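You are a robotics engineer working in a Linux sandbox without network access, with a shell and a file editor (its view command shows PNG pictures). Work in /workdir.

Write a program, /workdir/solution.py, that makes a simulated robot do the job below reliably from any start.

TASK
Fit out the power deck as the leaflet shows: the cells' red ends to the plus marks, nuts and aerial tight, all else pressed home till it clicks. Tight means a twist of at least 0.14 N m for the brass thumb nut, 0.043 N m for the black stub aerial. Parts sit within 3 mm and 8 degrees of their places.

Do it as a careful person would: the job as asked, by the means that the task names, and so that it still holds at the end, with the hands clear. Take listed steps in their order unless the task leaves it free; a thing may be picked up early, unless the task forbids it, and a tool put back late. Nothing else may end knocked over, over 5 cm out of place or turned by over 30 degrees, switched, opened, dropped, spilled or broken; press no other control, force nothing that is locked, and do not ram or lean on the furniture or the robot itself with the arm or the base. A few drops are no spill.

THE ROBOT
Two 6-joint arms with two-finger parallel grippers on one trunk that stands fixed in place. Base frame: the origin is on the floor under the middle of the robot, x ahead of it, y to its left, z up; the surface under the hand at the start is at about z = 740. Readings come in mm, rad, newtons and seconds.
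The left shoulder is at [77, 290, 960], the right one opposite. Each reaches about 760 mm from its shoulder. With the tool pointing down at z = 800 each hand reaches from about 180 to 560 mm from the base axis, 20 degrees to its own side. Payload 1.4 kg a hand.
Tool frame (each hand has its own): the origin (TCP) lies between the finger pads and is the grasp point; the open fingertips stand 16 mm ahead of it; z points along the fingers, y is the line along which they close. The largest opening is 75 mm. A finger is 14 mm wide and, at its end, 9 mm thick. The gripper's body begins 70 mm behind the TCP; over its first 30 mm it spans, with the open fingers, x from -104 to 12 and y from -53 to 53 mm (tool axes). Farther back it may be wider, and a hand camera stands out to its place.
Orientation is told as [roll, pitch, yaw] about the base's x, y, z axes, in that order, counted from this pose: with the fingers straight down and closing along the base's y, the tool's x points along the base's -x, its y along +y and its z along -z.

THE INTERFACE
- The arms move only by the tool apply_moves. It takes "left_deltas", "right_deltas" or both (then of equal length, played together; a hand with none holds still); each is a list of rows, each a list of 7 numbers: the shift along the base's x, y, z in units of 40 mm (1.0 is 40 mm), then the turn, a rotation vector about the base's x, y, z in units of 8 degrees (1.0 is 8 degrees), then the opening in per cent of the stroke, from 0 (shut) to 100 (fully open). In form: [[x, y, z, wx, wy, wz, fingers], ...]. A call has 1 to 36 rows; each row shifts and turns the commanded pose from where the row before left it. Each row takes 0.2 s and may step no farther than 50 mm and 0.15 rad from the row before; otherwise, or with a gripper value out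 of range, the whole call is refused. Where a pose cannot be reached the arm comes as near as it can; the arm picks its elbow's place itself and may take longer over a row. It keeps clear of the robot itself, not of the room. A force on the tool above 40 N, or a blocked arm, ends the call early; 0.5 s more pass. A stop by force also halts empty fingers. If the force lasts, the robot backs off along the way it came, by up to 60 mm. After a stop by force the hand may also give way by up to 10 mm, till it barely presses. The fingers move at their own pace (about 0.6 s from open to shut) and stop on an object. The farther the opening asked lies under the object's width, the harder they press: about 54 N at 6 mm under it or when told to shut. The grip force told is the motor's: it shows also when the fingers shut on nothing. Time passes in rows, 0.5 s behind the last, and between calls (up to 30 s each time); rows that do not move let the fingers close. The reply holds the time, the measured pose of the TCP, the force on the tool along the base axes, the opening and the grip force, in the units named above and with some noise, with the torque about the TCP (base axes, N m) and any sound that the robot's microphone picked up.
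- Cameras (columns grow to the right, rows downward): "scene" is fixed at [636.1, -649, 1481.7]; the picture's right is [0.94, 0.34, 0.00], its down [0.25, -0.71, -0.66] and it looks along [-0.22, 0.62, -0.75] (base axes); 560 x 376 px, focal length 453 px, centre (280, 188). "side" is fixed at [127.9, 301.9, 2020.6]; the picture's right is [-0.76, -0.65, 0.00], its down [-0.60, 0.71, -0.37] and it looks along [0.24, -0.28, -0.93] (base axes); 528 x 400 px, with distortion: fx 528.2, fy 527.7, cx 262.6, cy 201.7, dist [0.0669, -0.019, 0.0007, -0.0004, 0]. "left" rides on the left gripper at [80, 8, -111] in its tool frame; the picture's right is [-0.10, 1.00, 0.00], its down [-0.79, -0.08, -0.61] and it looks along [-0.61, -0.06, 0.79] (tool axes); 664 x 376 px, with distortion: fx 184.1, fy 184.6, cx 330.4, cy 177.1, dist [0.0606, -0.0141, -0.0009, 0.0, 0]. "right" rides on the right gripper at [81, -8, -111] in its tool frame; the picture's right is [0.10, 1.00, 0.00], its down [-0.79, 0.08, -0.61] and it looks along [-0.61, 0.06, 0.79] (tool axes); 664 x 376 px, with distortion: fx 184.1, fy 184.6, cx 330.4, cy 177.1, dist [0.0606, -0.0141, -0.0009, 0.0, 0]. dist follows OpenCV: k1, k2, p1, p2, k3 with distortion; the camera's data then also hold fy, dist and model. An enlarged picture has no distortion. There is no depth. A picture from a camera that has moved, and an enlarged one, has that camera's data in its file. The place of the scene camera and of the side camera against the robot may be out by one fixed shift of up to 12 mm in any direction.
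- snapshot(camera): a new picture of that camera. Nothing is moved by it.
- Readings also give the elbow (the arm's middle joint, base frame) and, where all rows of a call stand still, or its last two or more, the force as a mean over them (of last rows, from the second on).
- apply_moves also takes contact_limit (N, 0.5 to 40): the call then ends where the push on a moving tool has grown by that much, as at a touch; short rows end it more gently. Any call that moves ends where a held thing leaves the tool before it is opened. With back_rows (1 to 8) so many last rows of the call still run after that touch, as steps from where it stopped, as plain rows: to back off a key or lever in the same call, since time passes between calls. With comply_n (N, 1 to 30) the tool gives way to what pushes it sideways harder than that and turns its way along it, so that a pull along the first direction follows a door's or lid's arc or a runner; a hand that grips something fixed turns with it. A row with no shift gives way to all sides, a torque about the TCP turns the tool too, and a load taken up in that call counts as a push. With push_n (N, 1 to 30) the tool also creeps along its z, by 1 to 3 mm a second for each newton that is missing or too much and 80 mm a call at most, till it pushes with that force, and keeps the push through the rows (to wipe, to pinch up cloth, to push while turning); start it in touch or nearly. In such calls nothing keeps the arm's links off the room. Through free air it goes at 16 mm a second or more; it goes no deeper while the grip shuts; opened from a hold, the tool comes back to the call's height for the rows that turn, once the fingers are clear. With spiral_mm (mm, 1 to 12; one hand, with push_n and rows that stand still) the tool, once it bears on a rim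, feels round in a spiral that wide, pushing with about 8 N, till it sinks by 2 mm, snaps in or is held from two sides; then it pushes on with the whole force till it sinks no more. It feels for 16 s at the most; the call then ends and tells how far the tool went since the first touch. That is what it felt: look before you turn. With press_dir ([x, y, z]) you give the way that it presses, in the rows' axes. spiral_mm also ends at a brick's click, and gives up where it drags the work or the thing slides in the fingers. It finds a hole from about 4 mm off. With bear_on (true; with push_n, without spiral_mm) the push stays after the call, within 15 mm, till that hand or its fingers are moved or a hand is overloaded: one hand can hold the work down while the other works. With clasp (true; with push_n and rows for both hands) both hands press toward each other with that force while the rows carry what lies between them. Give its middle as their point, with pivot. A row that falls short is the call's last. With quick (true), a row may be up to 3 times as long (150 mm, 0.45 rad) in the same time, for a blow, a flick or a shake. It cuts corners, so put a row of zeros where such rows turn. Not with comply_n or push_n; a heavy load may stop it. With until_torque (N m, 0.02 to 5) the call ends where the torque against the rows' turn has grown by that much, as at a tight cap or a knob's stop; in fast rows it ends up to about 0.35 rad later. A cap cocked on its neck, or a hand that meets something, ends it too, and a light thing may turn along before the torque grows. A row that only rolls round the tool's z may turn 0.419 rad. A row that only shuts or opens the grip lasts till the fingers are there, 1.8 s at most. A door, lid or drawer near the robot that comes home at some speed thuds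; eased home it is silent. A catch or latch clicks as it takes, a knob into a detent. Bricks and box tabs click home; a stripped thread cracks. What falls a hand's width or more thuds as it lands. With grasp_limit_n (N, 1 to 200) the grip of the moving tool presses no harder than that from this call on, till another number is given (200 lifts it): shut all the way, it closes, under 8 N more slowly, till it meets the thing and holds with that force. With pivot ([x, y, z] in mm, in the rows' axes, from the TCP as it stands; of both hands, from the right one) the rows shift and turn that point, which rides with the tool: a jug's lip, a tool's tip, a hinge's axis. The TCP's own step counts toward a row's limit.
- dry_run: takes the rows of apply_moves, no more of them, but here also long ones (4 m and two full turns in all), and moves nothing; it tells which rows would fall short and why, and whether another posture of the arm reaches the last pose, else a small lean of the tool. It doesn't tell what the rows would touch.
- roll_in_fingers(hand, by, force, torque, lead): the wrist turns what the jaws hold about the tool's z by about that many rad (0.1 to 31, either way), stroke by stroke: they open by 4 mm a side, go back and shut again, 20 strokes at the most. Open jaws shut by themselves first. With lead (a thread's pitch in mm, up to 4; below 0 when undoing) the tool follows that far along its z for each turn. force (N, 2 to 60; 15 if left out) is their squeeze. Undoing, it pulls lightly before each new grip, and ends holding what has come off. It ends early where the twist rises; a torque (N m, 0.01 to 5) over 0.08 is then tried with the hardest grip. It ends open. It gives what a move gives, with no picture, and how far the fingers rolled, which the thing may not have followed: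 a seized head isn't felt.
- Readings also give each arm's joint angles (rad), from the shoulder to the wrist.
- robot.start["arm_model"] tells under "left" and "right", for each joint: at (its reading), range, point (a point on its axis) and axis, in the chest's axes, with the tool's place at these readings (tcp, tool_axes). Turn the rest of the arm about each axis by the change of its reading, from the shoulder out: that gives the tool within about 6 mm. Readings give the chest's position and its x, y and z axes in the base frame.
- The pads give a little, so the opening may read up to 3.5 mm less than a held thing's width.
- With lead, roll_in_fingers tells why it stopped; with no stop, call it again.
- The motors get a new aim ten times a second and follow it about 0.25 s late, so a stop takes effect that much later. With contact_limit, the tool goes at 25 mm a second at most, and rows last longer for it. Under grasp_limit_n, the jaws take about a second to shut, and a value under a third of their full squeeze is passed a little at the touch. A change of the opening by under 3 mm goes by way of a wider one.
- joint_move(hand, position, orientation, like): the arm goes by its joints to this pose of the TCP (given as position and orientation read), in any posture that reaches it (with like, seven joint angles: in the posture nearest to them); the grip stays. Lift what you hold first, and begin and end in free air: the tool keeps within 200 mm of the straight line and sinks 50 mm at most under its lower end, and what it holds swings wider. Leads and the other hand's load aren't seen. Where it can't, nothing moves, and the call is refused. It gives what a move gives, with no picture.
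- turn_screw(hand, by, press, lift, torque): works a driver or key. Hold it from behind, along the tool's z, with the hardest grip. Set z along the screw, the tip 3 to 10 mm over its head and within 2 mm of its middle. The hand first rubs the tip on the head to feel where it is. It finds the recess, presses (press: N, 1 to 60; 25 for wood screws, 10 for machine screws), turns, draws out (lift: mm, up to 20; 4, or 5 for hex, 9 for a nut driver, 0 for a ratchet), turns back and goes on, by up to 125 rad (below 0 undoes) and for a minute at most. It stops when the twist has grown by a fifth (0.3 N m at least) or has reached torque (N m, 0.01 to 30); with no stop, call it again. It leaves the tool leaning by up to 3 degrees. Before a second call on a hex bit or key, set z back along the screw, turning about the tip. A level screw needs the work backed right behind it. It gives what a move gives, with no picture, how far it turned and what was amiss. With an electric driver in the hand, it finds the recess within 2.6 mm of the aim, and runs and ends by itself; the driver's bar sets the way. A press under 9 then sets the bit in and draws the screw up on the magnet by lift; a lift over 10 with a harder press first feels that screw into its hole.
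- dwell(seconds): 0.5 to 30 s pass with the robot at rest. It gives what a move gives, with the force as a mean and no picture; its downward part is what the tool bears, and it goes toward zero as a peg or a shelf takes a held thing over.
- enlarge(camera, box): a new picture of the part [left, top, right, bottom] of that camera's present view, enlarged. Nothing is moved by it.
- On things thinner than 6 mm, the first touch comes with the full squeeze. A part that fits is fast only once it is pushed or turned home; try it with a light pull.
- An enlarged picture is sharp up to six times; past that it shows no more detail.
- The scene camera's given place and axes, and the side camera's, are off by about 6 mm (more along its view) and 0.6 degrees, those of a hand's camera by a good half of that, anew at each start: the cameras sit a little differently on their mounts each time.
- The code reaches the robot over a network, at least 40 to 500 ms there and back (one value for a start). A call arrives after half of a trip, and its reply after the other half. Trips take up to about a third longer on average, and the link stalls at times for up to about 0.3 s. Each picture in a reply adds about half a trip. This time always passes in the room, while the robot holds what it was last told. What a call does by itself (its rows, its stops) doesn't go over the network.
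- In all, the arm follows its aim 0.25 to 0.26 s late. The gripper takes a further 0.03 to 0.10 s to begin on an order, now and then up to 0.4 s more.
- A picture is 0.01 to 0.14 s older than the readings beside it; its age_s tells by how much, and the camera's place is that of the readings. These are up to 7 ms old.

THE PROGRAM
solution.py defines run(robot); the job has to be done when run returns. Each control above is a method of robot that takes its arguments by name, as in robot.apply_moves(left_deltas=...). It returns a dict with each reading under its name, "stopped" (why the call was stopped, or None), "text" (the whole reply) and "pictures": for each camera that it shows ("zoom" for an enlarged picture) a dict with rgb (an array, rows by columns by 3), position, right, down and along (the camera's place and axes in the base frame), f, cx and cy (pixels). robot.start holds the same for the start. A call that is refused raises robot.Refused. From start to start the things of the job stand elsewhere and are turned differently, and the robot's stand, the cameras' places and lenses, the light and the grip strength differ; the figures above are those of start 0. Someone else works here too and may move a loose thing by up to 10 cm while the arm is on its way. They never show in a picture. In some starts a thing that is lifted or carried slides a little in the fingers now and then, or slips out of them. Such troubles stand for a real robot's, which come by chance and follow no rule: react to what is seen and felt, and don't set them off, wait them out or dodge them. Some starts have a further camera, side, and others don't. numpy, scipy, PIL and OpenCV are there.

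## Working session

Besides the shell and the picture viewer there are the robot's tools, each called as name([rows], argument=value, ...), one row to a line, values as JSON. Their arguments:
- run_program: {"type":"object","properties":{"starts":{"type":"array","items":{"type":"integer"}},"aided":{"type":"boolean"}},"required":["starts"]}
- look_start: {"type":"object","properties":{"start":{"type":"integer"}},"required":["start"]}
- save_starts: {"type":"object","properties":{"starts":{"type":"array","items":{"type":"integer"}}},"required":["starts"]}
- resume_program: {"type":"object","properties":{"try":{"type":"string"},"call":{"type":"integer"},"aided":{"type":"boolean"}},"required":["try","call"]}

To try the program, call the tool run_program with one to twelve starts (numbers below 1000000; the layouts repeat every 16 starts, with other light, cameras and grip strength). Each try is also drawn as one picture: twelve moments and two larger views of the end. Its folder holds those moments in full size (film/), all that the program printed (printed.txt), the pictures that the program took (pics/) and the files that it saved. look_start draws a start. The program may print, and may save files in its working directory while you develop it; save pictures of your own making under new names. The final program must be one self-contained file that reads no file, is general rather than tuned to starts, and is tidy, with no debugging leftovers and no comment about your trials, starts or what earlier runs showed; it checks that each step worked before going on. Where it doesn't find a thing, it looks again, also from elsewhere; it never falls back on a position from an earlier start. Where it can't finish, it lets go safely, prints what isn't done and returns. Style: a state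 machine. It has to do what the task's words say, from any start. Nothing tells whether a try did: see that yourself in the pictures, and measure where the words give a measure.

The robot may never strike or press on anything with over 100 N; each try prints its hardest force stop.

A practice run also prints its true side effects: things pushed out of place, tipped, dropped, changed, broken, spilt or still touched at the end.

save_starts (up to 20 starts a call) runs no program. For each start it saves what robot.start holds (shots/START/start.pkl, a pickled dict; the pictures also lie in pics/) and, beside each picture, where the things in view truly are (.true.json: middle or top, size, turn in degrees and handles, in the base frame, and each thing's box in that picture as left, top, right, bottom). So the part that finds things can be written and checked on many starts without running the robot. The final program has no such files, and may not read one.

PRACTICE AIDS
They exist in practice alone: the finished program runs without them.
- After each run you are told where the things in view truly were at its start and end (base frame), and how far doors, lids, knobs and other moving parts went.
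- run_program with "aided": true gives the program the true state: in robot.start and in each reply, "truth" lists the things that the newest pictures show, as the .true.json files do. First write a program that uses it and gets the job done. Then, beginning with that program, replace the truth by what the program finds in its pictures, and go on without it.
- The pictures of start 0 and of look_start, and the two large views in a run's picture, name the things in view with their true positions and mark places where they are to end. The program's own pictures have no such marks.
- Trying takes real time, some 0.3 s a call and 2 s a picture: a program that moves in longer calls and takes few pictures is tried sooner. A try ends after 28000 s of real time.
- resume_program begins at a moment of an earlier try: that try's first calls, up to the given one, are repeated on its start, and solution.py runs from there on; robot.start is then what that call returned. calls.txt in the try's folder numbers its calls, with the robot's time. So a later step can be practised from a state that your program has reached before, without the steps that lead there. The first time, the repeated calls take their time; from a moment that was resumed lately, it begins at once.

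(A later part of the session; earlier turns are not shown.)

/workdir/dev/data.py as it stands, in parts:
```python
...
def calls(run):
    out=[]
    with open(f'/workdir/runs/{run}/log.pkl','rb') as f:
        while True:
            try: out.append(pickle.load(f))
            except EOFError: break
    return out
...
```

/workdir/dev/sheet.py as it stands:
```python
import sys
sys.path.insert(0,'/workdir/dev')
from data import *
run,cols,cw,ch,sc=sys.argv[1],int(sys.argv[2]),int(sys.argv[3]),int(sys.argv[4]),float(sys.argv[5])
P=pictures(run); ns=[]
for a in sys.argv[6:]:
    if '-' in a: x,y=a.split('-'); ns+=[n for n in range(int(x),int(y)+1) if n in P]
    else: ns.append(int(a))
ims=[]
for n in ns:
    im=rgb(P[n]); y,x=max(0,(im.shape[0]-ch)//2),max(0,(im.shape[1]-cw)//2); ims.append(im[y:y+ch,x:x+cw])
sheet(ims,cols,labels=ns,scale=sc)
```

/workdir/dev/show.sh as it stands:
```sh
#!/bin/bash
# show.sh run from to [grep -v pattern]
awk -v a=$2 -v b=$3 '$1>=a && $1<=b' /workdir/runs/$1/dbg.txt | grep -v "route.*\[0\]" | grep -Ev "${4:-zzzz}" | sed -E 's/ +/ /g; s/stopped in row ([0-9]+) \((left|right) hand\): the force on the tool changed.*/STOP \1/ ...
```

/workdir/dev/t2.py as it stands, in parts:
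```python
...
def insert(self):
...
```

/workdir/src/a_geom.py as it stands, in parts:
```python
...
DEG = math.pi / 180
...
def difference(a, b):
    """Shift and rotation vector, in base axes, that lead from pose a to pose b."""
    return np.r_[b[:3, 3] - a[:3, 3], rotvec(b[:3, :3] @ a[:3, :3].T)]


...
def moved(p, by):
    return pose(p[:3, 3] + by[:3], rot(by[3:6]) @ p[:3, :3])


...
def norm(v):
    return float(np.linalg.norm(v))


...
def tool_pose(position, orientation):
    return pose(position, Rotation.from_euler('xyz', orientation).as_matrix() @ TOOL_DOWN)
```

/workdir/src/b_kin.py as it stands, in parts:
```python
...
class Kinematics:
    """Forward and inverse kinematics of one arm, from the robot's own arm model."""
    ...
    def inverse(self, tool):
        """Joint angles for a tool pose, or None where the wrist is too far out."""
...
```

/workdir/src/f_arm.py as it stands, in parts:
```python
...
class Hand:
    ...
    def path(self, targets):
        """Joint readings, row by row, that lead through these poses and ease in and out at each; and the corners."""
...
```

View /workdir/runs/017_start22/film.png

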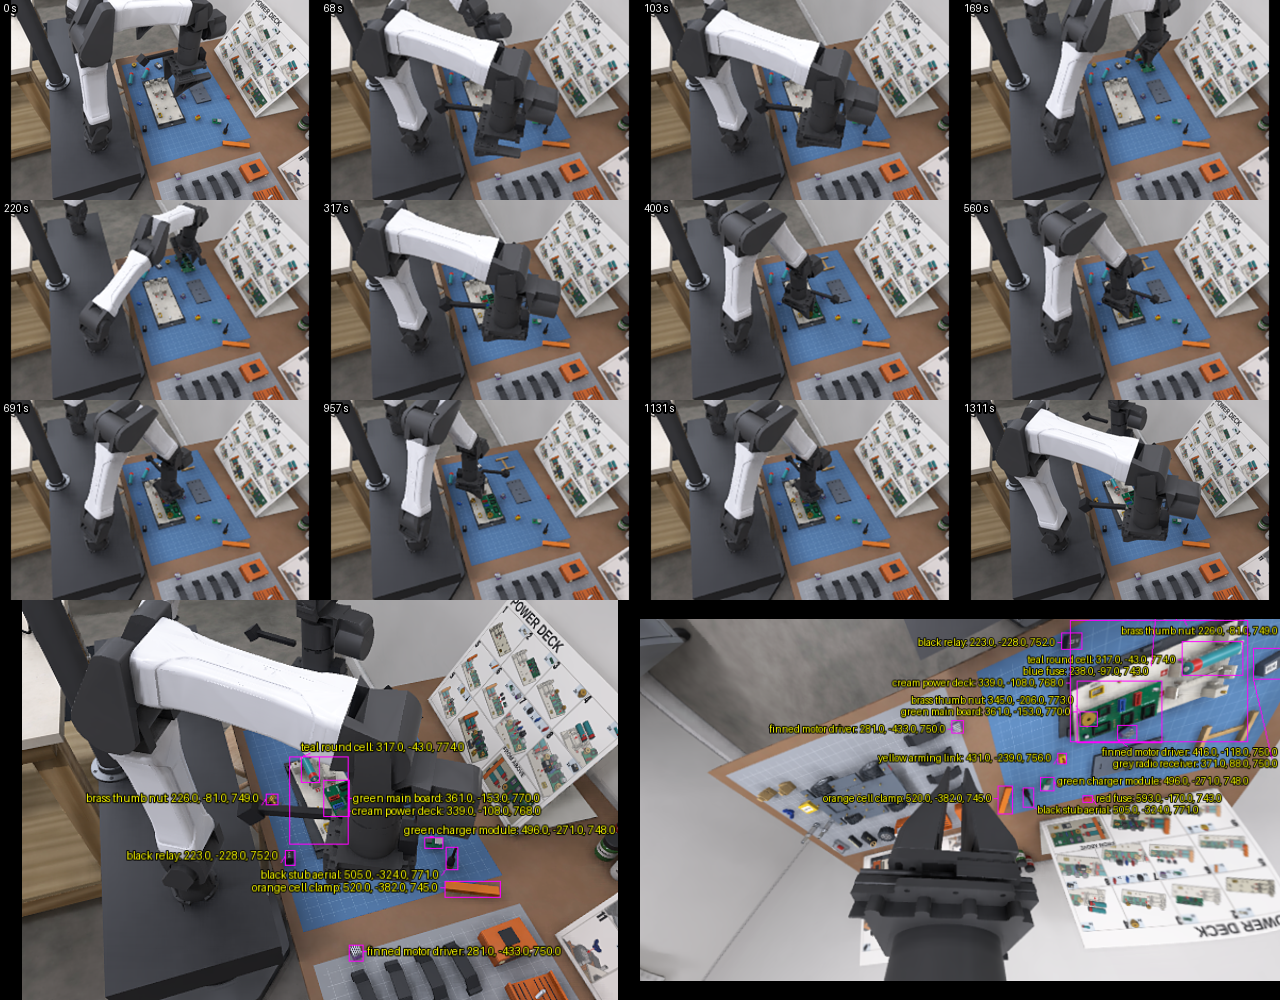

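```bash
cd /workdir && cat > dev/lag.py <<'E'
import sys; sys.path.insert(0,'/workdir/dev')
from base import *
from data import calls
np.set_printoptions(precision=2,suppress=True,linewidth=200)
run,side,a,b=sys.argv[1],sys.argv[2],int(sys.argv[3]),int(sys.argv[4])
cs=calls(run); st=cs[0][3]
K=Kinematics(st,side); aim=tool_pose(st[side+'_position'],st[side+'_orientation'])
for n,name,kw,r,dt in cs[1:b+1]:
    if name!='apply_moves': continue
    for row in kw.get(side+'_deltas',[]): aim=moved(aim,np.r_[np.array(row[:3])*40,np.array(row[3:6])*8*DEG])
    rd=tool_pose(r[side+'_position'],r[side+'_orientation']); q=K.inverse(rd); qa=K.inverse(aim)
    if n>=a: print(n,'%.1f'%r['t'],len(kw.get(side+'_deltas',[])),'q',q,'lagq',(qa-q)/DEG,'lag',difference(rd,aim)[:3],'F',r[side+'_contact_force'],'STOP'*bool(r['stopped']))
    if r['stopped'] and side+'_deltas' in kw: aim=rd
E
python3 dev/lag.py 017_start22 right 56 78; dev/show.sh 017_start22 116 160 "drift|stops so far: 1, the hardest at 40 N'\]$" | cut -c1-130
```

```text
57 193.7 4 q [ 1.15  0.7   1.09  1.3   1.53 -0.02] lagq [-0.08  0.17 -0.75  0.66  0.07  0.07] lag [ 0.76 -0.14  2.11] F [-1.4, -2.6, -1.0] 
59 201.0 18 q [ 0.    0.33  1.6   0.98  1.53 -0.03] lagq [ 0.04  0.13 -0.35  0.12  0.16  0.26] lag [ 1.07 -0.03  0.77] F [1.0, -0.1, -0.7] 
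61 207.1 13 q [ 0.59  0.94  0.54  1.21  1.51 -0.02] lagq [ 0.19  0.17 -0.34  0.42  0.03  0.11] lag [-1.7   1.01 -0.24] F [-3.2, -2.6, -0.3] 
63 211.5 4 q [ 0.71  0.65  0.98  1.07  1.51 -0.02] lagq [-0.13 -0.11  0.24 -0.24 -0.13 -0.02] lag [ 0.59 -0.49 -0.11] F [2.5, 2.9, 1.4] 
65 220.3 12 q [ 0.66  1.16  0.74  1.04  1.33 -0.9 ] lagq [-0.2   0.12 -0.16  0.15 -0.34 -0.35] lag [ 0.61 -0.81 -0.35] F [-4.0, -4.4, 0.2] 
67 223.2 2 q [ 0.67  1.33  0.41  1.16  1.33 -0.9 ] lagq [-0.09  0.76  0.02  1.07 -0.31  0.17] lag [-5.53 -4.2  -7.73] F [-2.6, -2.0, 5.6] 
68 224.1 1 q [ 0.67  1.27  0.57  1.1   1.33 -0.9 ] lagq [-0.05 -0.33  0.41 -0.57 -0.65  0.17] lag [0.24 2.13 1.37] F [3.9, 2.3, 1.2] 
69 225.0 1 q [ 0.67  1.3   0.49  1.12  1.33 -0.89] lagq [-0.03  0.38 -0.25  0.94 -0.46  0.18] lag [-4.05 -1.69 -2.75] F [-4.3, -2.2, 0.4] 
70 225.9 1 q [ 0.67  1.28  0.54  1.11  1.33 -0.9 ] lagq [-0.03  0.26 -0.14 -0.17 -0.47  0.25] lag [-0.48  1.24 -1.62] F [3.2, 3.5, -0.5] 
71 227.5 6 q [ 0.67  1.32  0.48  1.12  1.33 -0.89] lagq [ 0.12  3.54 -4.35  1.74 -0.54  0.11] lag [ -2.17   1.82 -12.68] F [2.1, 2.0, -0.5] STOP
72 229.5 4 q [ 0.68  1.37  0.41  1.14  1.35 -0.89] lagq [-0.12  1.97 -3.65  1.87 -1.19  0.17] lag [-1.2   2.16 -1.54] F [1.7, 0.6, -2.6] STOP
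73 230.6 2 q [ 0.68  1.33  0.48  1.1   1.32 -0.89] lagq [-0.13  2.42 -3.91  2.76  0.14  0.08] lag [-1.38 -3.26 -4.93] F [3.2, 2.8, -0.7] 
74 231.5 1 q [ 0.68  1.33  0.49  1.1   1.32 -0.89] lagq [-0.08  2.81 -4.9   3.09  0.04  0.04] lag [-0.68 -1.66 -3.93] F [1.9, 0.9, 0.2] 
75 232.6 2 q [ 0.66  1.23  0.54  1.14  1.32 -0.9 ] lagq [-0.11  4.01 -7.39  4.52  0.18 -0.18] lag [ 0.91 -1.39 -3.28] F [4.1, 3.2, 0.0] 
76 235.9 12 q [ 0.71  0.64  0.99  1.06  1.52 -0.03] lagq [-0.21  0.21  0.73 -0.16 -0.63  0.18] lag [-1.42 -1.02 -5.46] F [-2.3, -2.9, -1.3] 
78 245.6 25 q [-0.59 -0.07  1.81  1.35  1.55 -0.09] lagq [-1.31  0.77  0.52 -0.19 -0.71 -1.03] lag [-2.69 -2.77 -4.83] F [1.5, -0.1, 1.1] 
117 sight left score 0.83 673 [-0.08 -1.93 -0.93] [ 0.25 0.03 -0.29]
117 observe left [-231.71 -64.89 0.81] [('thumb nut', 1.0), ('cell', 0.94), ('cell', 0.92)]
117 plan thumb nut right tilt 0.0 cost 0.37 seat (98, 0, 9.7) spare 1.7 width 22.2 [ 0. 0. 28.]
120 sight right score 0.00 0 [0. 0. 0.] [0. 0. 0.]
120 close 0.71 0.89 [-0.49 2.02 -1.84 0.79 1.26 0.33] lowest -2.1
125 pick short [1.47 0.85 0.1 ] gap 20.3 [-1.2 -2.5 0.6]
126 route right [23, 0]
128 sight right score 0.78 1010 [-1.17 0.39 0.9 ] [-0.05 0.35 0.4 ]
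128 held 0.62 0.83 [ 1.08 0.13 -2.18 -0.05 -0.17 -0.01] 20.3
128 align [ -1.47 -1.75 -13.29 -0.02 0.22 0.02]
133 sight right score 0.84 826 [-0.53 0.2 -0.37] [ 0.03 -0.11 0.04]
133 held 0.61 0.83 [ 0.06 0.08 0.12 -0.11 0.02 0.02] 20.3
133 align [-0.42 0.39 1.69 -0.08 0.16 0.06]
138 sight right score 0.82 842 [-0.23 0.86 -0.59] [-0.2 -0.05 0.02]
138 held 0.57 0.79 [-0.09 -0. 0.01 -0.08 0.02 -0.01] 20.3
138 align [ 0.67 0.54 0.65 -0.18 0.08 0.03]
143 sight right score 0.83 840 [-0.14 0.56 -0.17] [-0.12 -0.05 0.05]
143 held 0.63 0.84 [ 0.05 -0.02 -0.1 0.05 0.02 -0.02] 20.3
143 align [ 0.8 -0.29 0. -0.13 0.14 0.05]
148 said ['stops so far: 1, the hardest at 40 N', "STOP 4
149 said ['stops so far: 1, the hardest at 40 N', "STOP 2
149 advance True [-1.3 0.39 3.61] [ 0.41 -0.01 0.15] F [0.18 2.94 1.3 ] lag [ 0.97 1.06 -0.71] gap 20.3 ['stops so far: 1, the har
149 span -1.9 2.1
155 sight right score 0.82 1103 [ 0.18 -0.16 0.26] [-0.15 -0.79 0.08]
155 result thumb nut 0.72 [-0.13 0.06 4.81] [-0.82 0.52 -0.28]
155 total 1.8
```

```bash
cd /workdir && cat > dev/lag2.py <<'E'
import sys,glob,os; sys.path.insert(0,'/workdir/dev')
from base import *
from data import calls
np.set_printoptions(precision=2,suppress=True,linewidth=200)
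for run in sorted(os.path.basename(r) for p in sys.argv[1:] for r in glob.glob('/workdir/runs/'+p+'*')):
  cs=calls(run); st=cs[0][3]
  for side in ('left','right'):
    K=Kinematics(st,side); last=st; ok=True; R=[]
    for n,name,kw,r,dt in cs[1:]:
        if name!='apply_moves': continue
        rows=np.array(kw.get(side+'_deltas',np.zeros((0,7))))
        good=not r['stopped'] and not ({'push_n','contact_limit','until_torque'}&set(kw)) and abs(r[side+'_contact_force'][2])<7
        if len(rows) and good and ok and np.abs(rows[:,:3]).sum()>0:
            e=np.array(r[side+'_position'])-last[side+'_position']-rows[:,:3].sum(0)*40
            R.append([r[side+'_joint angles'][3],norm(e),len(rows),norm(r[side+'_contact_force'][:2])])
        if len(rows): ok=good
        last=r
    R=np.array(R)
    if len(R): print(run,side[0],'F %.1f'%np.median(R[:,3]),' '.join('%.2f-: %4.1f(%2d)'%(a,np.sqrt(np.mean(R[m,1]**2)) if m.any() else 0,m.sum()) for a,b in zip((0,.5,.65,.8,1.1),(.5,.65,.8,1.1,3)) for m in [(R[:,0]>=a)&(R[:,0]<b)]))
E
python3 dev/lag2.py 015 016 017; python3 - <<'E'
import sys; sys.path.insert(0,'/workdir/dev')
from data import *
cs=calls('017_start22')
for n in range(65,76):
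    if cs[n][1]!='enlarge': print(n,cs[n][3]['t'],cs[n][3]['right_joint angles'],cs[n][3]['right_orientation'],cs[n][3]['text'].split('\n')[-1][:200])
print(cs[0][3]['arm_model']['right']['range'])
E
```

```text
015_start16 l F 1.9 0.00-:  0.0( 0) 0.50-:  0.0( 0) 0.65-:  2.2( 1) 0.80-:  1.5( 4) 1.10-:  1.7(17)
015_start16 r F 1.7 0.00-:  0.0( 0) 0.50-:  0.0( 0) 0.65-:  0.0( 0) 0.80-:  0.0( 0) 1.10-:  1.9(39)
015_start25 l F 1.5 0.00-:  1.8( 1) 0.50-:  0.0( 0) 0.65-:  0.6( 1) 0.80-:  1.2( 1) 1.10-:  1.1(19)
015_start25 r F 1.4 0.00-:  0.0( 0) 0.50-:  0.0( 0) 0.65-:  1.0( 3) 0.80-:  0.0( 0) 1.10-:  1.4(40)
016_start17 l F 1.5 0.00-:  0.0( 0) 0.50-:  1.2( 4) 0.65-:  1.8( 7) 0.80-:  2.0(12) 1.10-:  2.2(43)
016_start17 r F 1.6 0.00-:  0.0( 0) 0.50-:  1.0( 2) 0.65-:  1.9( 1) 0.80-:  1.5(12) 1.10-:  1.6(26)
016_start24 l F 2.0 0.00-:  0.0( 0) 0.50-:  3.0( 3) 0.65-:  1.3( 1) 0.80-:  1.9(11) 1.10-:  1.5(26)
016_start24 r F 2.1 0.00-:  0.0( 0) 0.50-:  0.0( 0) 0.65-:  1.2( 1) 0.80-:  1.0( 4) 1.10-:  1.3(14)
017_start16 l F 1.7 0.00-:  0.0( 0) 0.50-:  1.5( 5) 0.65-:  1.9( 8) 0.80-:  1.7(18) 1.10-:  2.4(104)
017_start16 r F 1.7 0.00-:  0.0( 0) 0.50-:  3.4( 1) 0.65-:  2.2( 4) 0.80-:  2.0(20) 1.10-:  2.5(109)
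017_start17 l F 1.6 0.00-:  1.3(15) 0.50-:  1.5(10) 0.65-:  1.4(17) 0.80-:  1.3(30) 1.10-:  1.3(59)
017_start17 r F 1.3 0.00-:  0.0( 0) 0.50-:  2.1( 2) 0.65-:  0.0( 0) 0.80-:  0.0( 0) 1.10-:  1.6(16)
017_start19 l F 1.6 0.00-:  0.0( 0) 0.50-:  3.0( 1) 0.65-:  1.9(20) 0.80-:  2.0(12) 1.10-:  1.7(124)
017_start19 r F 1.4 0.00-:  0.0( 0) 0.50-:  2.2( 2) 0.65-:  2.0( 6) 0.80-:  1.9(10) 1.10-:  7.1(113)
017_start22 l F 1.6 0.00-:  0.0( 0) 0.50-: 22.2( 2) 0.65-:  2.1(18) 0.80-:  2.3( 8) 1.10-:  1.8(38)
017_start22 r F 1.4 0.00-:  8.8( 2) 0.50-:  6.9( 4) 0.65-:  1.6( 8) 0.80-:  2.1( 8) 1.10-:  1.6(101)
65 220.3 [0.66, 1.157, 0.0, 0.74, 1.037, 1.328, -0.895] [-0.014, -0.318, 1.583] chest axes: [[1.0, 0.0, 0.0], [0.0, 1.0, 0.0], [0.0, 0.0, 1.0]]
67 223.2 [0.665, 1.316, 0.0, 0.435, 1.147, 1.328, -0.899] [-0.045, -0.34, 1.602] chest axes: [[1.0, 0.0, 0.0001], [0.0, 1.0, 0.0], [-0.0001, 0.0, 1.0]]
68 224.1 [0.667, 1.269, 0.0, 0.579, 1.091, 1.333, -0.897] [-0.014, -0.311, 1.59] chest axes: [[1.0, 0.0, 0.0], [0.0, 1.0, 0.0], [0.0, 0.0, 1.0]]
69 225.0 [0.668, 1.302, 0.0, 0.49, 1.119, 1.33, -0.895] [-0.035, -0.33, 1.597] chest axes: [[1.0, 0.0, 0.0], [0.0, 1.0, 0.0], [0.0, 0.0, 1.0]]
70 225.9 [0.668, 1.272, 0.0, 0.552, 1.107, 1.33, -0.895] [-0.019, -0.318, 1.593] chest axes: [[1.0, 0.0, 0.0], [0.0, 1.0, 0.0], [0.0, 0.0, 1.0]]
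71 227.5 [0.67, 1.314, 0.0, 0.485, 1.119, 1.332, -0.892] [-0.03, -0.325, 1.595] stopped in row 5 (right hand): the force on the tool changed by as much as was asked; the commanded pose now lies on the row's line, as far along as the tool got
72 229.5 [0.675, 1.361, 0.0, 0.421, 1.131, 1.349, -0.892] [-0.043, -0.314, 1.6] stopped in row 4 (right hand): the force on the tool passed its limit at 40 N (the readings are from after the stop); the commanded pose is now the measured one
73 230.6 [0.675, 1.323, 0.0, 0.492, 1.093, 1.323, -0.89] [-0.031, -0.337, 1.602] stops so far: 1, the hardest at 40 N
74 231.5 [0.675, 1.319, 0.0, 0.504, 1.091, 1.323, -0.892] [-0.028, -0.333, 1.599] stops so far: 1, the hardest at 40 N
75 232.6 [0.66, 1.232, 0.0, 0.55, 1.136, 1.319, -0.902] [-0.026, -0.335, 1.595] stops so far: 1, the hardest at 40 N
[[-2.58309, 3.01942], [-1.53589, 2.05949], [0.0, 0.0], [0.03491, 3.05433], [-1.53589, 1.53589], [0.03491, 3.10669], [-2.05949, 2.05949]]
```

```bash
cd /workdir && dev/show.sh 017_start22 190 300 "drift|said|held|align|grip a|total" | sed -E "s/\['stops so far: 1, the hardest at 40 N'(\]|,)//" | cut -c1-130; python3 dev/sheet.py 017_start22 4 500 376 0.7 155 182 191 200 209 214 216 220 243 257 266 275
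```

```text
191 sight right score 0.87 1062 [-0.11 -0.54 -1.1 ] [-0.06 -0.19 0.2 ]
191 result thumb nut 0.71 [ 0.03 -0.1 0.68] [-0.68 -0.19 -0.27]
193 stroke a -1.900 lag [2.14 0.98 0.72] -0.0016 T [-0.08, -0.02, 0.03] F [ 1.1 -1.6 3.6] gap 20.8 12.4 
197 stroke a 1.296 lag [0. 0. 0.] 0.0000 T [0.0, 0.06, -0.02] F [1.3 1.6 2. ] gap 21.2 15.9  'stopped in row 8 (right hand): the t
198 hard a 1.298 lag [ 0. 0.5 -0.1] 0.0000 T [-0.03, 0.18, 0.02] F [1.5 1. 0.7] gap 20.6 59.0 
199 step a 1.282 lag [ 0.09 -1.97 0.14] -0.0177 T [-0.07, -0.13, 0.03] F [-2.7 1. 1.3] gap 20.6 58.9 
200 step a 1.253 lag [ 0.35 -2.02 0.24] -0.0188 T [0.07, -0.06, 0.09] F [-0.9 1.1 1.5] gap 20.6 58.6 
201 step a 1.221 lag [ 0.31 -1.72 0.61] -0.0149 T [-0.05, -0.17, 0.04] F [-1.2 2.1 3.5] gap 20.6 59.2 
202 step a 1.191 lag [ 0.19 -2.03 0.61] -0.0151 T [-0.16, -0.18, 0.06] F [0. 3.1 2. ] gap 20.6 58.7 
203 step a 1.164 lag [ 0.45 -1.81 1.06] -0.0189 T [-0.13, -0.14, 0.05] F [-1.8 1.3 2.3] gap 20.6 58.7 
204 step a 1.137 lag [ 0.3 -1.82 0.97] -0.0210 T [0.05, -0.17, 0.13] F [-2. 0.3 3.1] gap 20.6 58.6 
205 step a 1.109 lag [ 0.23 -1.97 0.85] -0.0231 T [-0.08, -0.12, 0.14] F [0.4 2.4 1.2] gap 20.6 59.3 
206 step a 1.083 lag [ 0.17 -1.69 0.3 ] -0.0272 T [-0.09, 0.01, 0.16] F [-1.1 1.4 0. ] gap 20.6 59.0 
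207 step a 1.050 lag [ 0.24 -1.82 0.53] -0.0244 T [0.15, -0.08, 0.15] F [-1.4 0.4 0.1] gap 20.6 58.8 
208 step a 1.020 lag [-0.09 -2.07 0.19] -0.0244 T [0.09, -0.02, 0.13] F [-1.6 0.3 0. ] gap 20.6 59.1 
209 step a 0.999 lag [ 0.05 -1.88 0.47] -0.0334 T [-0.07, -0.04, 0.17] F [-0.9 0.4 0.2] gap 20.6 58.9 
210 step a 0.966 lag [-0.11 -1.63 0.42] -0.0304 T [-0.03, -0.1, 0.16] F [-0.9 0. 1. ] gap 20.6 58.8 
213 sight right score 0.91 1288 [ 0.14 -0.43 -1.22] [ 0.01 -0.23 0.31]
213 result thumb nut 0.68 [-0. 0.08 0.27] [-0.31 -0.44 0.04]
213 == choose t 583.9
216 sight left score 0.84 1487 [ 2.67 -0.29 0.19] [-0.17 -0.08 -0.13]
216 observe left [-205.76 88.89 1.33] [('thumb nut', 0.84), ('receiver', 0.76), ('relay', 0.45), ('relay', 0.41)]
216 plan thumb nut right tilt 0.0 cost 0.4 seat (-6, 0, 9.7) spare 1.7 width 22.2 [ 0. 0. 28.]
220 sight right score 0.00 0 [0. 0. 0.] [0. 0. 0.]
220 close 0.68 0.91 [ 0.88 2.82 -0.48 -0.04 0.81 2.9 ] lowest -1.42
227 pick short [0.09 0.08 0.68] gap 20.5 [-3.2 -3.2 -0.5]
228 route right [28, 0]
230 sight right score 0.85 954 [-1.21 0.51 -0.79] [ 0.15 -0.12 0.17]
235 sight right score 0.87 903 [-1.26 0.79 -0.77] [0.22 0.06 0.09]
240 sight right score 0.86 875 [-0.77 -0.29 -0.95] [0.22 0.11 0.12]
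245 sight right score 0.88 912 [-0.6 0.79 -0.59] [0.16 0.05 0.08]
251 advance True [ 0.95 -1.68 4.52] [-0.2 -0.15 0.04] F [-0.21 0.98 1.2 ] lag [-1.03 0.81 -0.34] gap 20.5  'STOP 3
251 span -2.4 1.6
253 first a -2.389 lag [ 2.29 -0.33 -1.67] -0.0096 T [-0.01, 0.03, 0.0] F [1. 1.3 2.6] gap 20.8 17.0 
257 sight right score 0.83 934 [ 0.81 -0.44 -0.1 ] [ 0.07 -0.09 0.23]
257 result thumb nut 0.35 [-2.15 0.98 2.64] [-7.7 5.85 0.17]
259 stroke a -2.396 lag [ 2.89 1.69 -0.99] -0.0063 T [-0.04, -0.04, 0.02] F [0.4 0.2 3. ] gap 17.6 15.5 
263 stroke a -2.396 lag [ 2.11 2.4 -0.89] -0.0039 T [-0.07, 0.02, 0.01] F [0.9 0.6 2.1] gap 17.7 14.5 
266 sight right score 0.82 926 [-0.16 0.12 -0.86] [ 0.06 -0.09 -0.14]
266 result thumb nut 0.27 [-2.03 1. 3.33] [-6.63 6.93 0.01]
268 stroke a -2.398 lag [3.36 1.04 0.02] -0.0045 T [0.03, -0.01, 0.06] F [ 1.7 0.4 -0.6] gap 0.3 11.6 
272 stroke a -2.399 lag [3.04 0.83 1.11] -0.0035 T [-0.03, -0.01, 0.04] F [ 0.7 0.1 -0.9] gap 0.0 12.0 
275 sight right score 0.88 927 [-0.32 0.09 -0.89] [-0.04 -0.05 -0.17]
275 result thumb nut 0.03 [ 1.52 -0.7 3.41] [ 5.64 -3.97 -0.13]
277 stroke a -2.399 lag [ 3.53 0.9 -0.09] -0.0031 T [0.0, 0.04, 0.03] F [ 1. -0.2 1.2] gap 0.0 10.8 
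281 stroke a -2.397 lag [2.42 0.19 0.3 ] -0.0054 T [-0.04, 0.01, 0.01] F [ 1.7 0.9 -1.3] gap 0.0 11.6 
284 sight right score 0.88 915 [ 0.42 -0.03 -0.95] [-0.04 -0.05 -0.01]
284 result thumb nut 0.03 [ 1.32 -0.6 3.64] [ 5.23 -3.7 0.03]
286 stroke a -2.406 lag [3.44 2.05 0.44] 0.0044 T [-0.03, 0.02, 0.01] F [ 0.3 0.4 -0.3] gap 0.0 11.6 
290 stroke a -2.399 lag [3.52 0.64 0.33] -0.0027 T [0.02, -0.05, 0.03] F [ 2.1 0.7 -1.4] gap 0.0 11.2 
293 sight right score 0.85 922 [ 0.02 -0.28 -0.67] [-0.05 -0.07 0.02]
293 result thumb nut 0.02 [ 2.09 -0.79 -0.12] [ 8.48 -4.46 -0.23]
295 stroke a -2.402 lag [3.14 1.16 0.4 ] 0.0008 T [-0.04, -0.02, 0.03] F [-1.1 -0.4 -0.5] gap 0.2 11.6 
299 stroke a -2.400 lag [3.12 0.98 1.49] -0.0022 T [0.02, -0.02, 0.01] F [ 1.6 1.4 -0.4] gap 0.2 11.7 Traceback (most recent call last):
  File "/workdir/dev/sheet.py", line 11, in <module>
    im=rgb(P[n]); y,x=max(0,(im.shape[0]-ch)//2),max(0,(im.shape[1]-cw)//2); ims.append(im[y:y+ch,x:x+cw])
           ~^^^
KeyError: 200
```

View /workdir/pics/m.png

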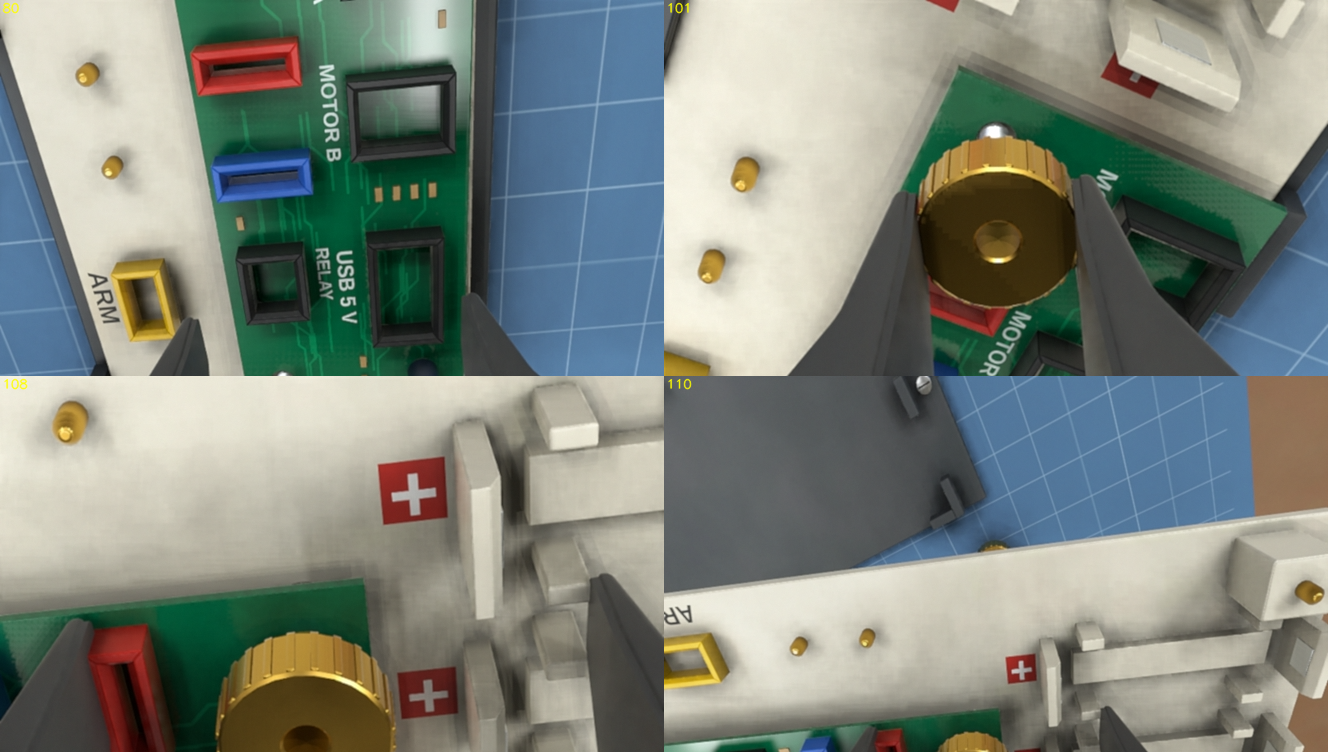

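```bash
cd /workdir && python3 dev/sheet.py 017_start22 3 560 376 0.75 191 245 257 266 275 385-400
```

```text
(no output)
```

View /workdir/pics/m.png

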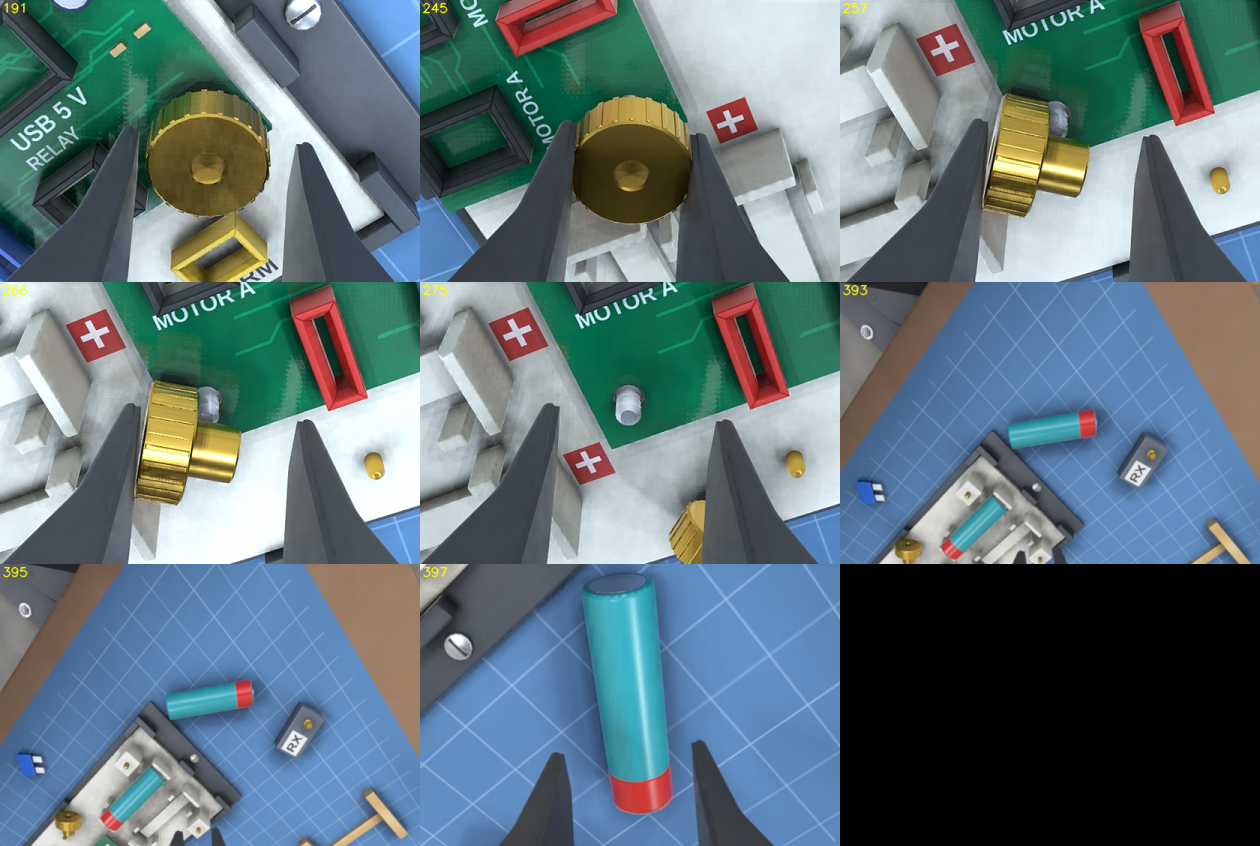

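```bash
cd /workdir && dev/show.sh 017_start16 134 186 "drift|said" | cut -c1-150 | head -40; python3 dev/sheet.py 017_start16 3 560 376 0.75 135-175; dev/show.sh 017_start17 335 400 "drift|said" | cut -c1-150 | tail -8
```

```text
135 sight left score 0.00 0 [0. 0. 0.] [0. 0. 0.]
135 observe left [-32.97 249.15 1.11] [('thumb nut', 0.98)]
135 plan thumb nut right tilt 33.75 cost 4.05 seat None spare 0.98 width 22.2 [12. 0. 26.22]
138 sight right score 0.00 0 [0. 0. 0.] [0. 0. 0.]
138 close 0.8 0.98 [ 0.16 -10.88 -0.14 -3.17 -0.99 5.09] lowest 0.38
143 pick short [-0.93 -0.11 -0.84] gap 20.1 [-1.4 -0.7 1.3]
144 route right [67, 0]
146 sight right score 0.00 0 [0. 0. 0.] [0. 0. 0.]
146 held 0.76 0.93 [-3.29 0.06 -0.34 -0.49 -0.72 0.3 ] 20.1
148 down 15.01
150 == choose t 396.6
152 sight right score 0.91 1462 [ 4.87 1.38 -7.52] [-0.35 -3.51 0.55]
152 observe right [147.82 107.79 16.19] [('thumb nut', 0.96), ('driver', 0.87), ('relay', 0.78), ('driver', 0.69)]
152 plan thumb nut right tilt 0.0 cost 0.37 seat (98, 0, 9.7) spare 1.7 width 22.2 [ 0. 0. 28.]
154 sight right score 0.00 0 [0. 0. 0.] [0. 0. 0.]
154 close 0.75 0.92 [-5.35 2.65 8.39 -2.96 -0.26 -0.56] lowest 13.14
157 pick short [-1. 0.74 0.85] gap 20.4 [ 1.7 -0.1 1.3]
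158 route right [3, 0]
160 sight right score 0.37 908 [ 3.86 -1.06 -3.34] [-0.05 -0.22 0.05]
160 held 0.64 0.83 [-1.16 -0.09 -2.42 0.14 1.24 0.02] 20.4
160 align [ -2.88 0.18 -13.79 0.36 -0.55 0.47]
165 sight right score 0.36 833 [ 0.27 -2.97 -1.12] [ 0.11 -0.06 0.32]
165 held 0.71 0.86 [ 0.24 0.11 -0.23 -0.15 0.11 -0. ] 20.4
165 align [ 1.44 1.19 -1.59 0.48 -0.43 -0.37]
170 sight right score 0.41 767 [ 4.51 1.6 -3.6 ] [ 0.01 -0.32 -0.12]
170 held 0.72 0.87 [ 0.15 0.03 -0.18 -0.11 0.11 0.01] 20.4
170 align [ 1.57 0.93 -1.89 0.46 -0.84 -0.04]
175 sight right score 0.36 825 [ 0.1 -2.75 -2.8 ] [ 0.11 -0.16 0.28]
175 held 0.71 0.88 [ 0.1 -0.13 -0.18 0.18 0.03 -0.01] 20.4
175 align [ 1.86 1.42 -1.58 0.63 -0.75 -0.12]
180 advance True [ 1.37 -1.19 12.66] [-0.29 -0.51 -0.11] F [-0.09 0.5 0.3 ] lag [-0.99 0.14 -3.81] gap 20.4 ['STOP 3
182 stir [ 1.69 -1.41 12.47] [-0.3 -0.34 0.15] F [0.14 1.7 5.1 ] lag [-1.29 0.25 -5.61] gap 20.4 
183 advance True [ 2. -1.18 12.84] [ 0.14 -0.26 -0.08] F [-0.49 0.21 0.2 ] lag [-1.03 0.09 -3.07] gap 20.4 ['STOP 3
185 stir [ 3.24 -2.42 12.63] [-0.07 -0.35 -0.19] F [-0.64 -1.48 1.6 ] lag [-2.02 0.82 -4.77] gap 20.3 
186 advance True [ 3.85 -2.24 12.86] [-0.07 -0.42 -0.41] F [-0.3 0.01 1.2 ] lag [-1.46 -0.19 -2.99] gap 20.3 ['STOP 4
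186 span -1.9 2.1
344 step a -0.641 lag [ 0.72 -0.29 -0.49] -0.0322 T [-0.09, 0.04, 0.14] F [0.4 0.4 1.7] gap 20.2 50.3 
344 total 38.45
347 sight left score 0.77 935 [-0.98 0.52 0.77] [ 0.33 -0.16 0.18]
347 result thumb nut 0.66 [-0.13 -0.32 -0.31] [ 1.14 0.01 -0.26]
347 == choose t 878.5
349 sight left score 0.80 177 [ 0.57 -0.89 -0.02] [0.16 0.01 0.01]
349 observe left [ 5.15 189.58 6.94] [('arming link', 0.93), ('cell', 0.93), ('blue fuse', 0.89), ('cell', 0.59), ('receiver', 0.33)]
349 cpu 179.05
```

View /workdir/pics/m.png

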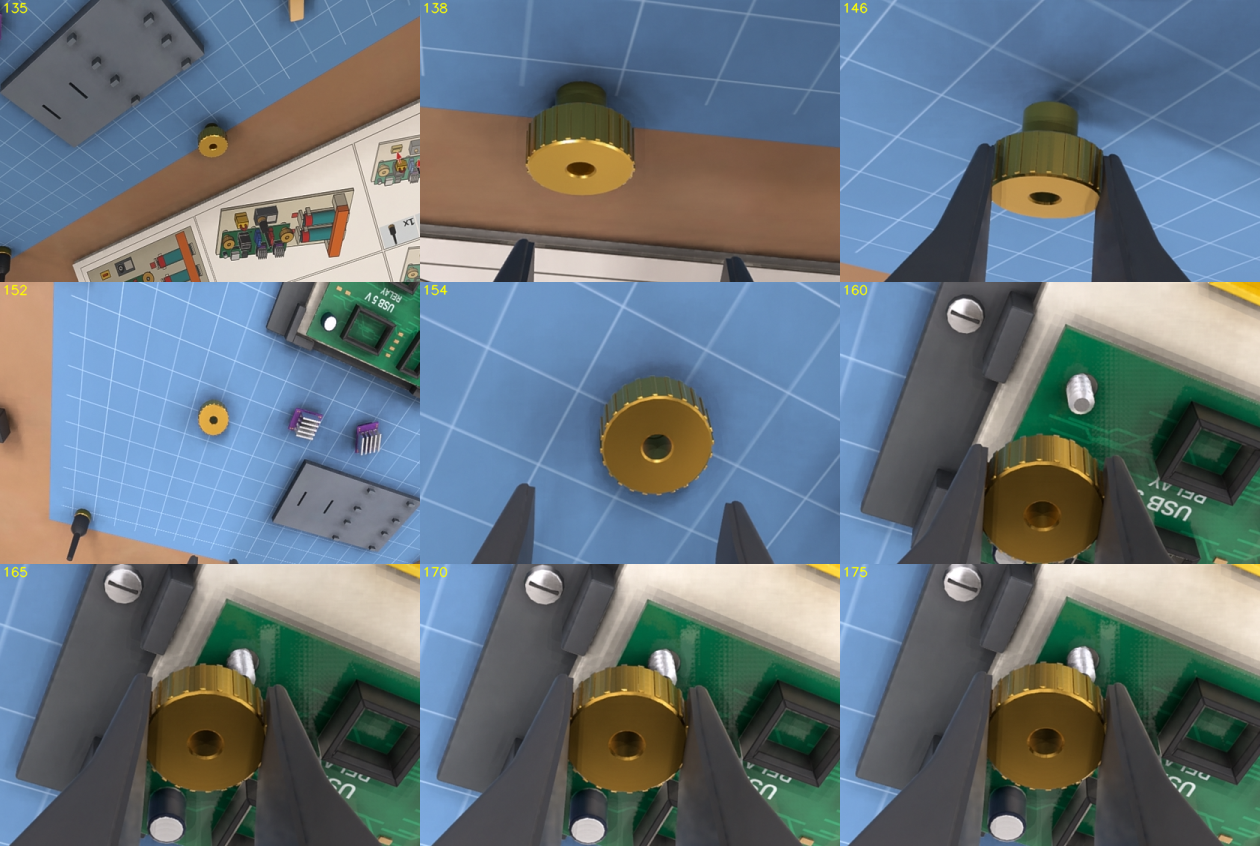

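```bash
cd /workdir && grep -E "sight right|errors|deck" runs/017_start16/dbg.txt | grep -v "score 0.00" | sed -E 's/ +/ /g' | cut -c1-260 | head -40; python3 dev/lag.py 017_start16 right 134 153
```

```text
2 deck left 0.49 0.8 1518
21 errors left 113 [0.97 1. 1.02] [-18.04 -13.13 -1.47 -0.07 -1.09 0.86 -0.38 -0.01 0.77 -0.94 1.5 -1.09 0.61 -0.16 4.03 1.33 -0.03 0.01 -0. -0.03 -0.07 -0.05 -0.8 3.27 -0.31 -0.41 -0.06 0. ]
23 sight right score 0.94 303 [-0.1 0.49 -0.88] [-0.19 0.26 -0.11]
25 sight right score 0.98 306 [0.01 0.05 0.15] [-0.13 0.08 -0.1 ]
28 sight right score 0.51 1501 [ 7.35 -0.98 9.29] [-0.42 5.47 7.33]
30 sight right score 0.48 1449 [ -3.48 -24.31 1.22] [-1.02 1.19 2.33]
32 sight right score 0.47 1409 [ 11.2 -15.48 -3.33] [ 5.73 -1.74 3.95]
34 sight right score 0.54 1396 [ 4.91 -15.64 -0.56] [ 3.47 -1.97 3.19]
36 sight right score 0.43 1603 [ 3.32 -2.87 -6.87] [ 0.43 -2.73 0.72]
38 sight right score 0.54 1536 [ 2.67 -7.1 -5.39] [1.86 0.98 2.33]
41 sight right score 0.74 1109 [-5.84 8.69 -6.81] [ 3.38 -1.1 2.12]
43 sight right score 0.47 1620 [ 0.92 1.96 -8.65] [ 0.19 -0.56 1.13]
45 sight right score 0.53 1517 [-0.2 1.3 -3.18] [-0.98 -1.05 0.82]
47 sight right score 0.53 1513 [-3.43 1.8 -5.53] [ 0.63 -0.91 -0.82]
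49 sight right score 0.72 1539 [2.59 3.44 1.8 ] [ 0.8 -1.79 2.34]
51 sight right score 0.90 1440 [0.75 6.63 3.08] [ 2.44 -0.84 3.25]
51 errors right 108 [0.98 1.01 1.01] [-2.38 22.66 13.71 -4.95 -0.29 0.27 -0.27 -3.86 2.91 0.58 1.88 -2.47 1.68 -0.99 -1.6 0.52 -0.1 -0.01 0.02 -0.04 0.06 0.36 1. -2.12 -0.65 -0.57 -0.33 -0.28]
53 sight right score 0.53 1599 [1.15 1.39 5.75] [ 0.14 0. -0.65]
55 sight right score 0.77 1649 [ 2.56 -5.22 -7.63] [ 0.69 -2.49 1.37]
57 sight right score 0.34 1616 [-0.98 -1.98 0.46] [0.43 0.43 0.02]
59 sight right score 0.40 1645 [ 0.59 -0.09 0.73] [0.14 0.2 0.42]
61 sight right score 0.67 693 [-0.84 -5.43 -1.04] [ 1.04 -1.26 0.94]
67 sight right score 0.55 736 [-1.48 -2.63 -1.14] [ 0.2 -0.15 0.8 ]
152 sight right score 0.91 1462 [ 4.87 1.38 -7.52] [-0.35 -3.51 0.55]
160 sight right score 0.37 908 [ 3.86 -1.06 -3.34] [-0.05 -0.22 0.05]
165 sight right score 0.36 833 [ 0.27 -2.97 -1.12] [ 0.11 -0.06 0.32]
170 sight right score 0.41 767 [ 4.51 1.6 -3.6 ] [ 0.01 -0.32 -0.12]
175 sight right score 0.36 825 [ 0.1 -2.75 -2.8 ] [ 0.11 -0.16 0.28]
192 sight right score 0.27 883 [-1.47 4.2 0.77] [ 0.01 -0.17 0.05]
201 sight right score 0.50 942 [ 3.55 7.03 -3.22] [ 0.07 -0.01 1.17]
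210 sight right score 0.43 1046 [0.52 5.55 0.32] [ 0.01 -0.26 0.66]
219 sight right score 0.52 954 [ 0.79 6.31 -3.7 ] [-0.02 0.06 0.68]
228 sight right score 0.38 1031 [-0.3 2.79 0.68] [ 0.11 -0.13 0.14]
237 sight right score 0.50 968 [-0. 5.8 -2.59] [ 0.23 -0.04 0.64]
246 sight right score 0.52 949 [-0.57 5.34 -3.3 ] [ 0.34 -0.13 0.45]
255 sight right score 0.54 944 [-1.1 4.47 -2.35] [0.27 0.06 0.45]
264 sight right score 0.72 916 [-0.72 4.03 -2.5 ] [-0.05 0.59 1.59]
273 sight right score 0.68 926 [-0.45 3.25 -1.85] [-0.15 0.53 1.28]
282 sight right score 0.70 920 [ 0.26 2.74 -2.2 ] [-0.14 0.34 1.38]
291 sight right score 0.71 910 [ 0.79 2.47 -1.88] [0.23 0.27 1.44]
134 351.6 0 q [-0.64 -0.02  1.79  1.36  1.52 -0.09] lagq [ 0.26 -0.11  0.11  0.2   0.19  0.23] lag [-0.73  1.32  0.1 ] F [-0.6, -0.6, 0.4] 
136 370.6 0 q [-0.64 -0.02  1.79  1.36  1.52 -0.09] lagq [ 0.27 -0.12  0.12  0.2   0.19  0.24] lag [-0.73  1.42  0.1 ] F [-0.2, -0.2, 0.3] 
137 377.1 29 q [0.48 1.12 0.9  0.51 1.68 0.41] lagq [ 0.16  0.7  -1.26  1.01  0.11  0.33] lag [-0.55  1.6  -1.31] F [-1.8, -0.7, 0.3] 
139 379.2 3 q [0.44 1.17 0.87 0.48 1.62 0.31] lagq [ 0.2   0.39 -0.57  0.12  0.19 -0.11] lag [ 0.34  1.82 -0.76] F [-1.1, -0.7, 0.8] 
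140 380.0 1 q [0.44 1.18 0.86 0.48 1.62 0.3 ] lagq [ 0.18  0.44 -0.7   0.42  0.11 -0.07] lag [-0.29  1.6  -1.02] F [-2.7, -1.4, 0.4] 
141 382.6 6 q [0.44 1.25 0.78 0.48 1.62 0.31] lagq [ 0.09  0.56 -1.45  1.33 -0.04  0.03] lag [-0.54  1.    0.56] F [-2.0, -1.5, 0.4] STOP
142 383.4 1 q [0.44 1.24 0.78 0.48 1.62 0.3 ] lagq [ 0.06  0.03 -0.05 -0.06  0.2  -0.23] lag [0.29 0.04 0.  ] F [-0.5, -0.9, 0.3] 
143 384.4 1 q [0.44 1.24 0.79 0.48 1.61 0.3 ] lagq [ 0.07  0.07 -0.23  0.08  0.32  0.  ] lag [0.59 0.04 0.5 ] F [-1.4, -0.7, 1.3] 
144 385.5 3 q [0.44 1.2  0.75 0.56 1.61 0.3 ] lagq [ 0.09 -0.15 -0.   -0.06  0.22 -0.05] lag [0.5  0.52 1.72] F [6.8, 3.1, -1.0] 
145 391.1 23 q [0.31 0.75 1.66 0.55 2.03 1.37] lagq [0.22 0.01 0.04 0.2  0.75 0.53] lag [-0.49 -0.58  0.17] F [-2.1, -0.5, 1.0] 
147 393.1 9 q [0.31 0.76 1.67 0.54 2.03 1.37] lagq [ 0.48  2.92 -0.25 -1.29  0.06  0.36] lag [ -3.63   2.53 -19.66] F [0.6, 0.7, 2.2] STOP
148 394.2 7 q [0.31 0.76 1.67 0.54 2.04 1.37] lagq [ 0.31  2.73 -0.   -1.74 -0.51 -0.1 ] lag [ -3.27   3.05 -19.39] F [0.9, 0.6, 1.5] STOP
149 395.2 1 q [0.31 0.76 1.66 0.55 2.03 1.37] lagq [ 0.08 -0.04  0.29 -0.5   0.31 -0.03] lag [ 0.4 -0.2 -0.4] F [0.0, -0.4, 0.6] 
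150 396.6 4 q [0.3  0.69 1.63 0.64 2.03 1.36] lagq [-0.04 -0.42  0.41 -0.15  0.11  0.14] lag [-0.55 -0.78  1.41] F [2.3, 0.7, -0.1] 
151 400.8 17 q [ 0.15  0.59  1.18  1.16  1.45 -0.01] lagq [-0.31 -0.32  0.23 -0.15 -0.43 -0.07] lag [-0.01 -1.11  1.39] F [0.3, 1.0, -0.7] 
153 411.4 7 q [ 0.18  0.97  1.12  1.    1.46 -0.15] lagq [-0.37  0.1  -0.24 -0.01 -0.33 -0.46] lag [ 1.6  -1.98  0.18] F [-3.6, -0.7, -0.3] 
```

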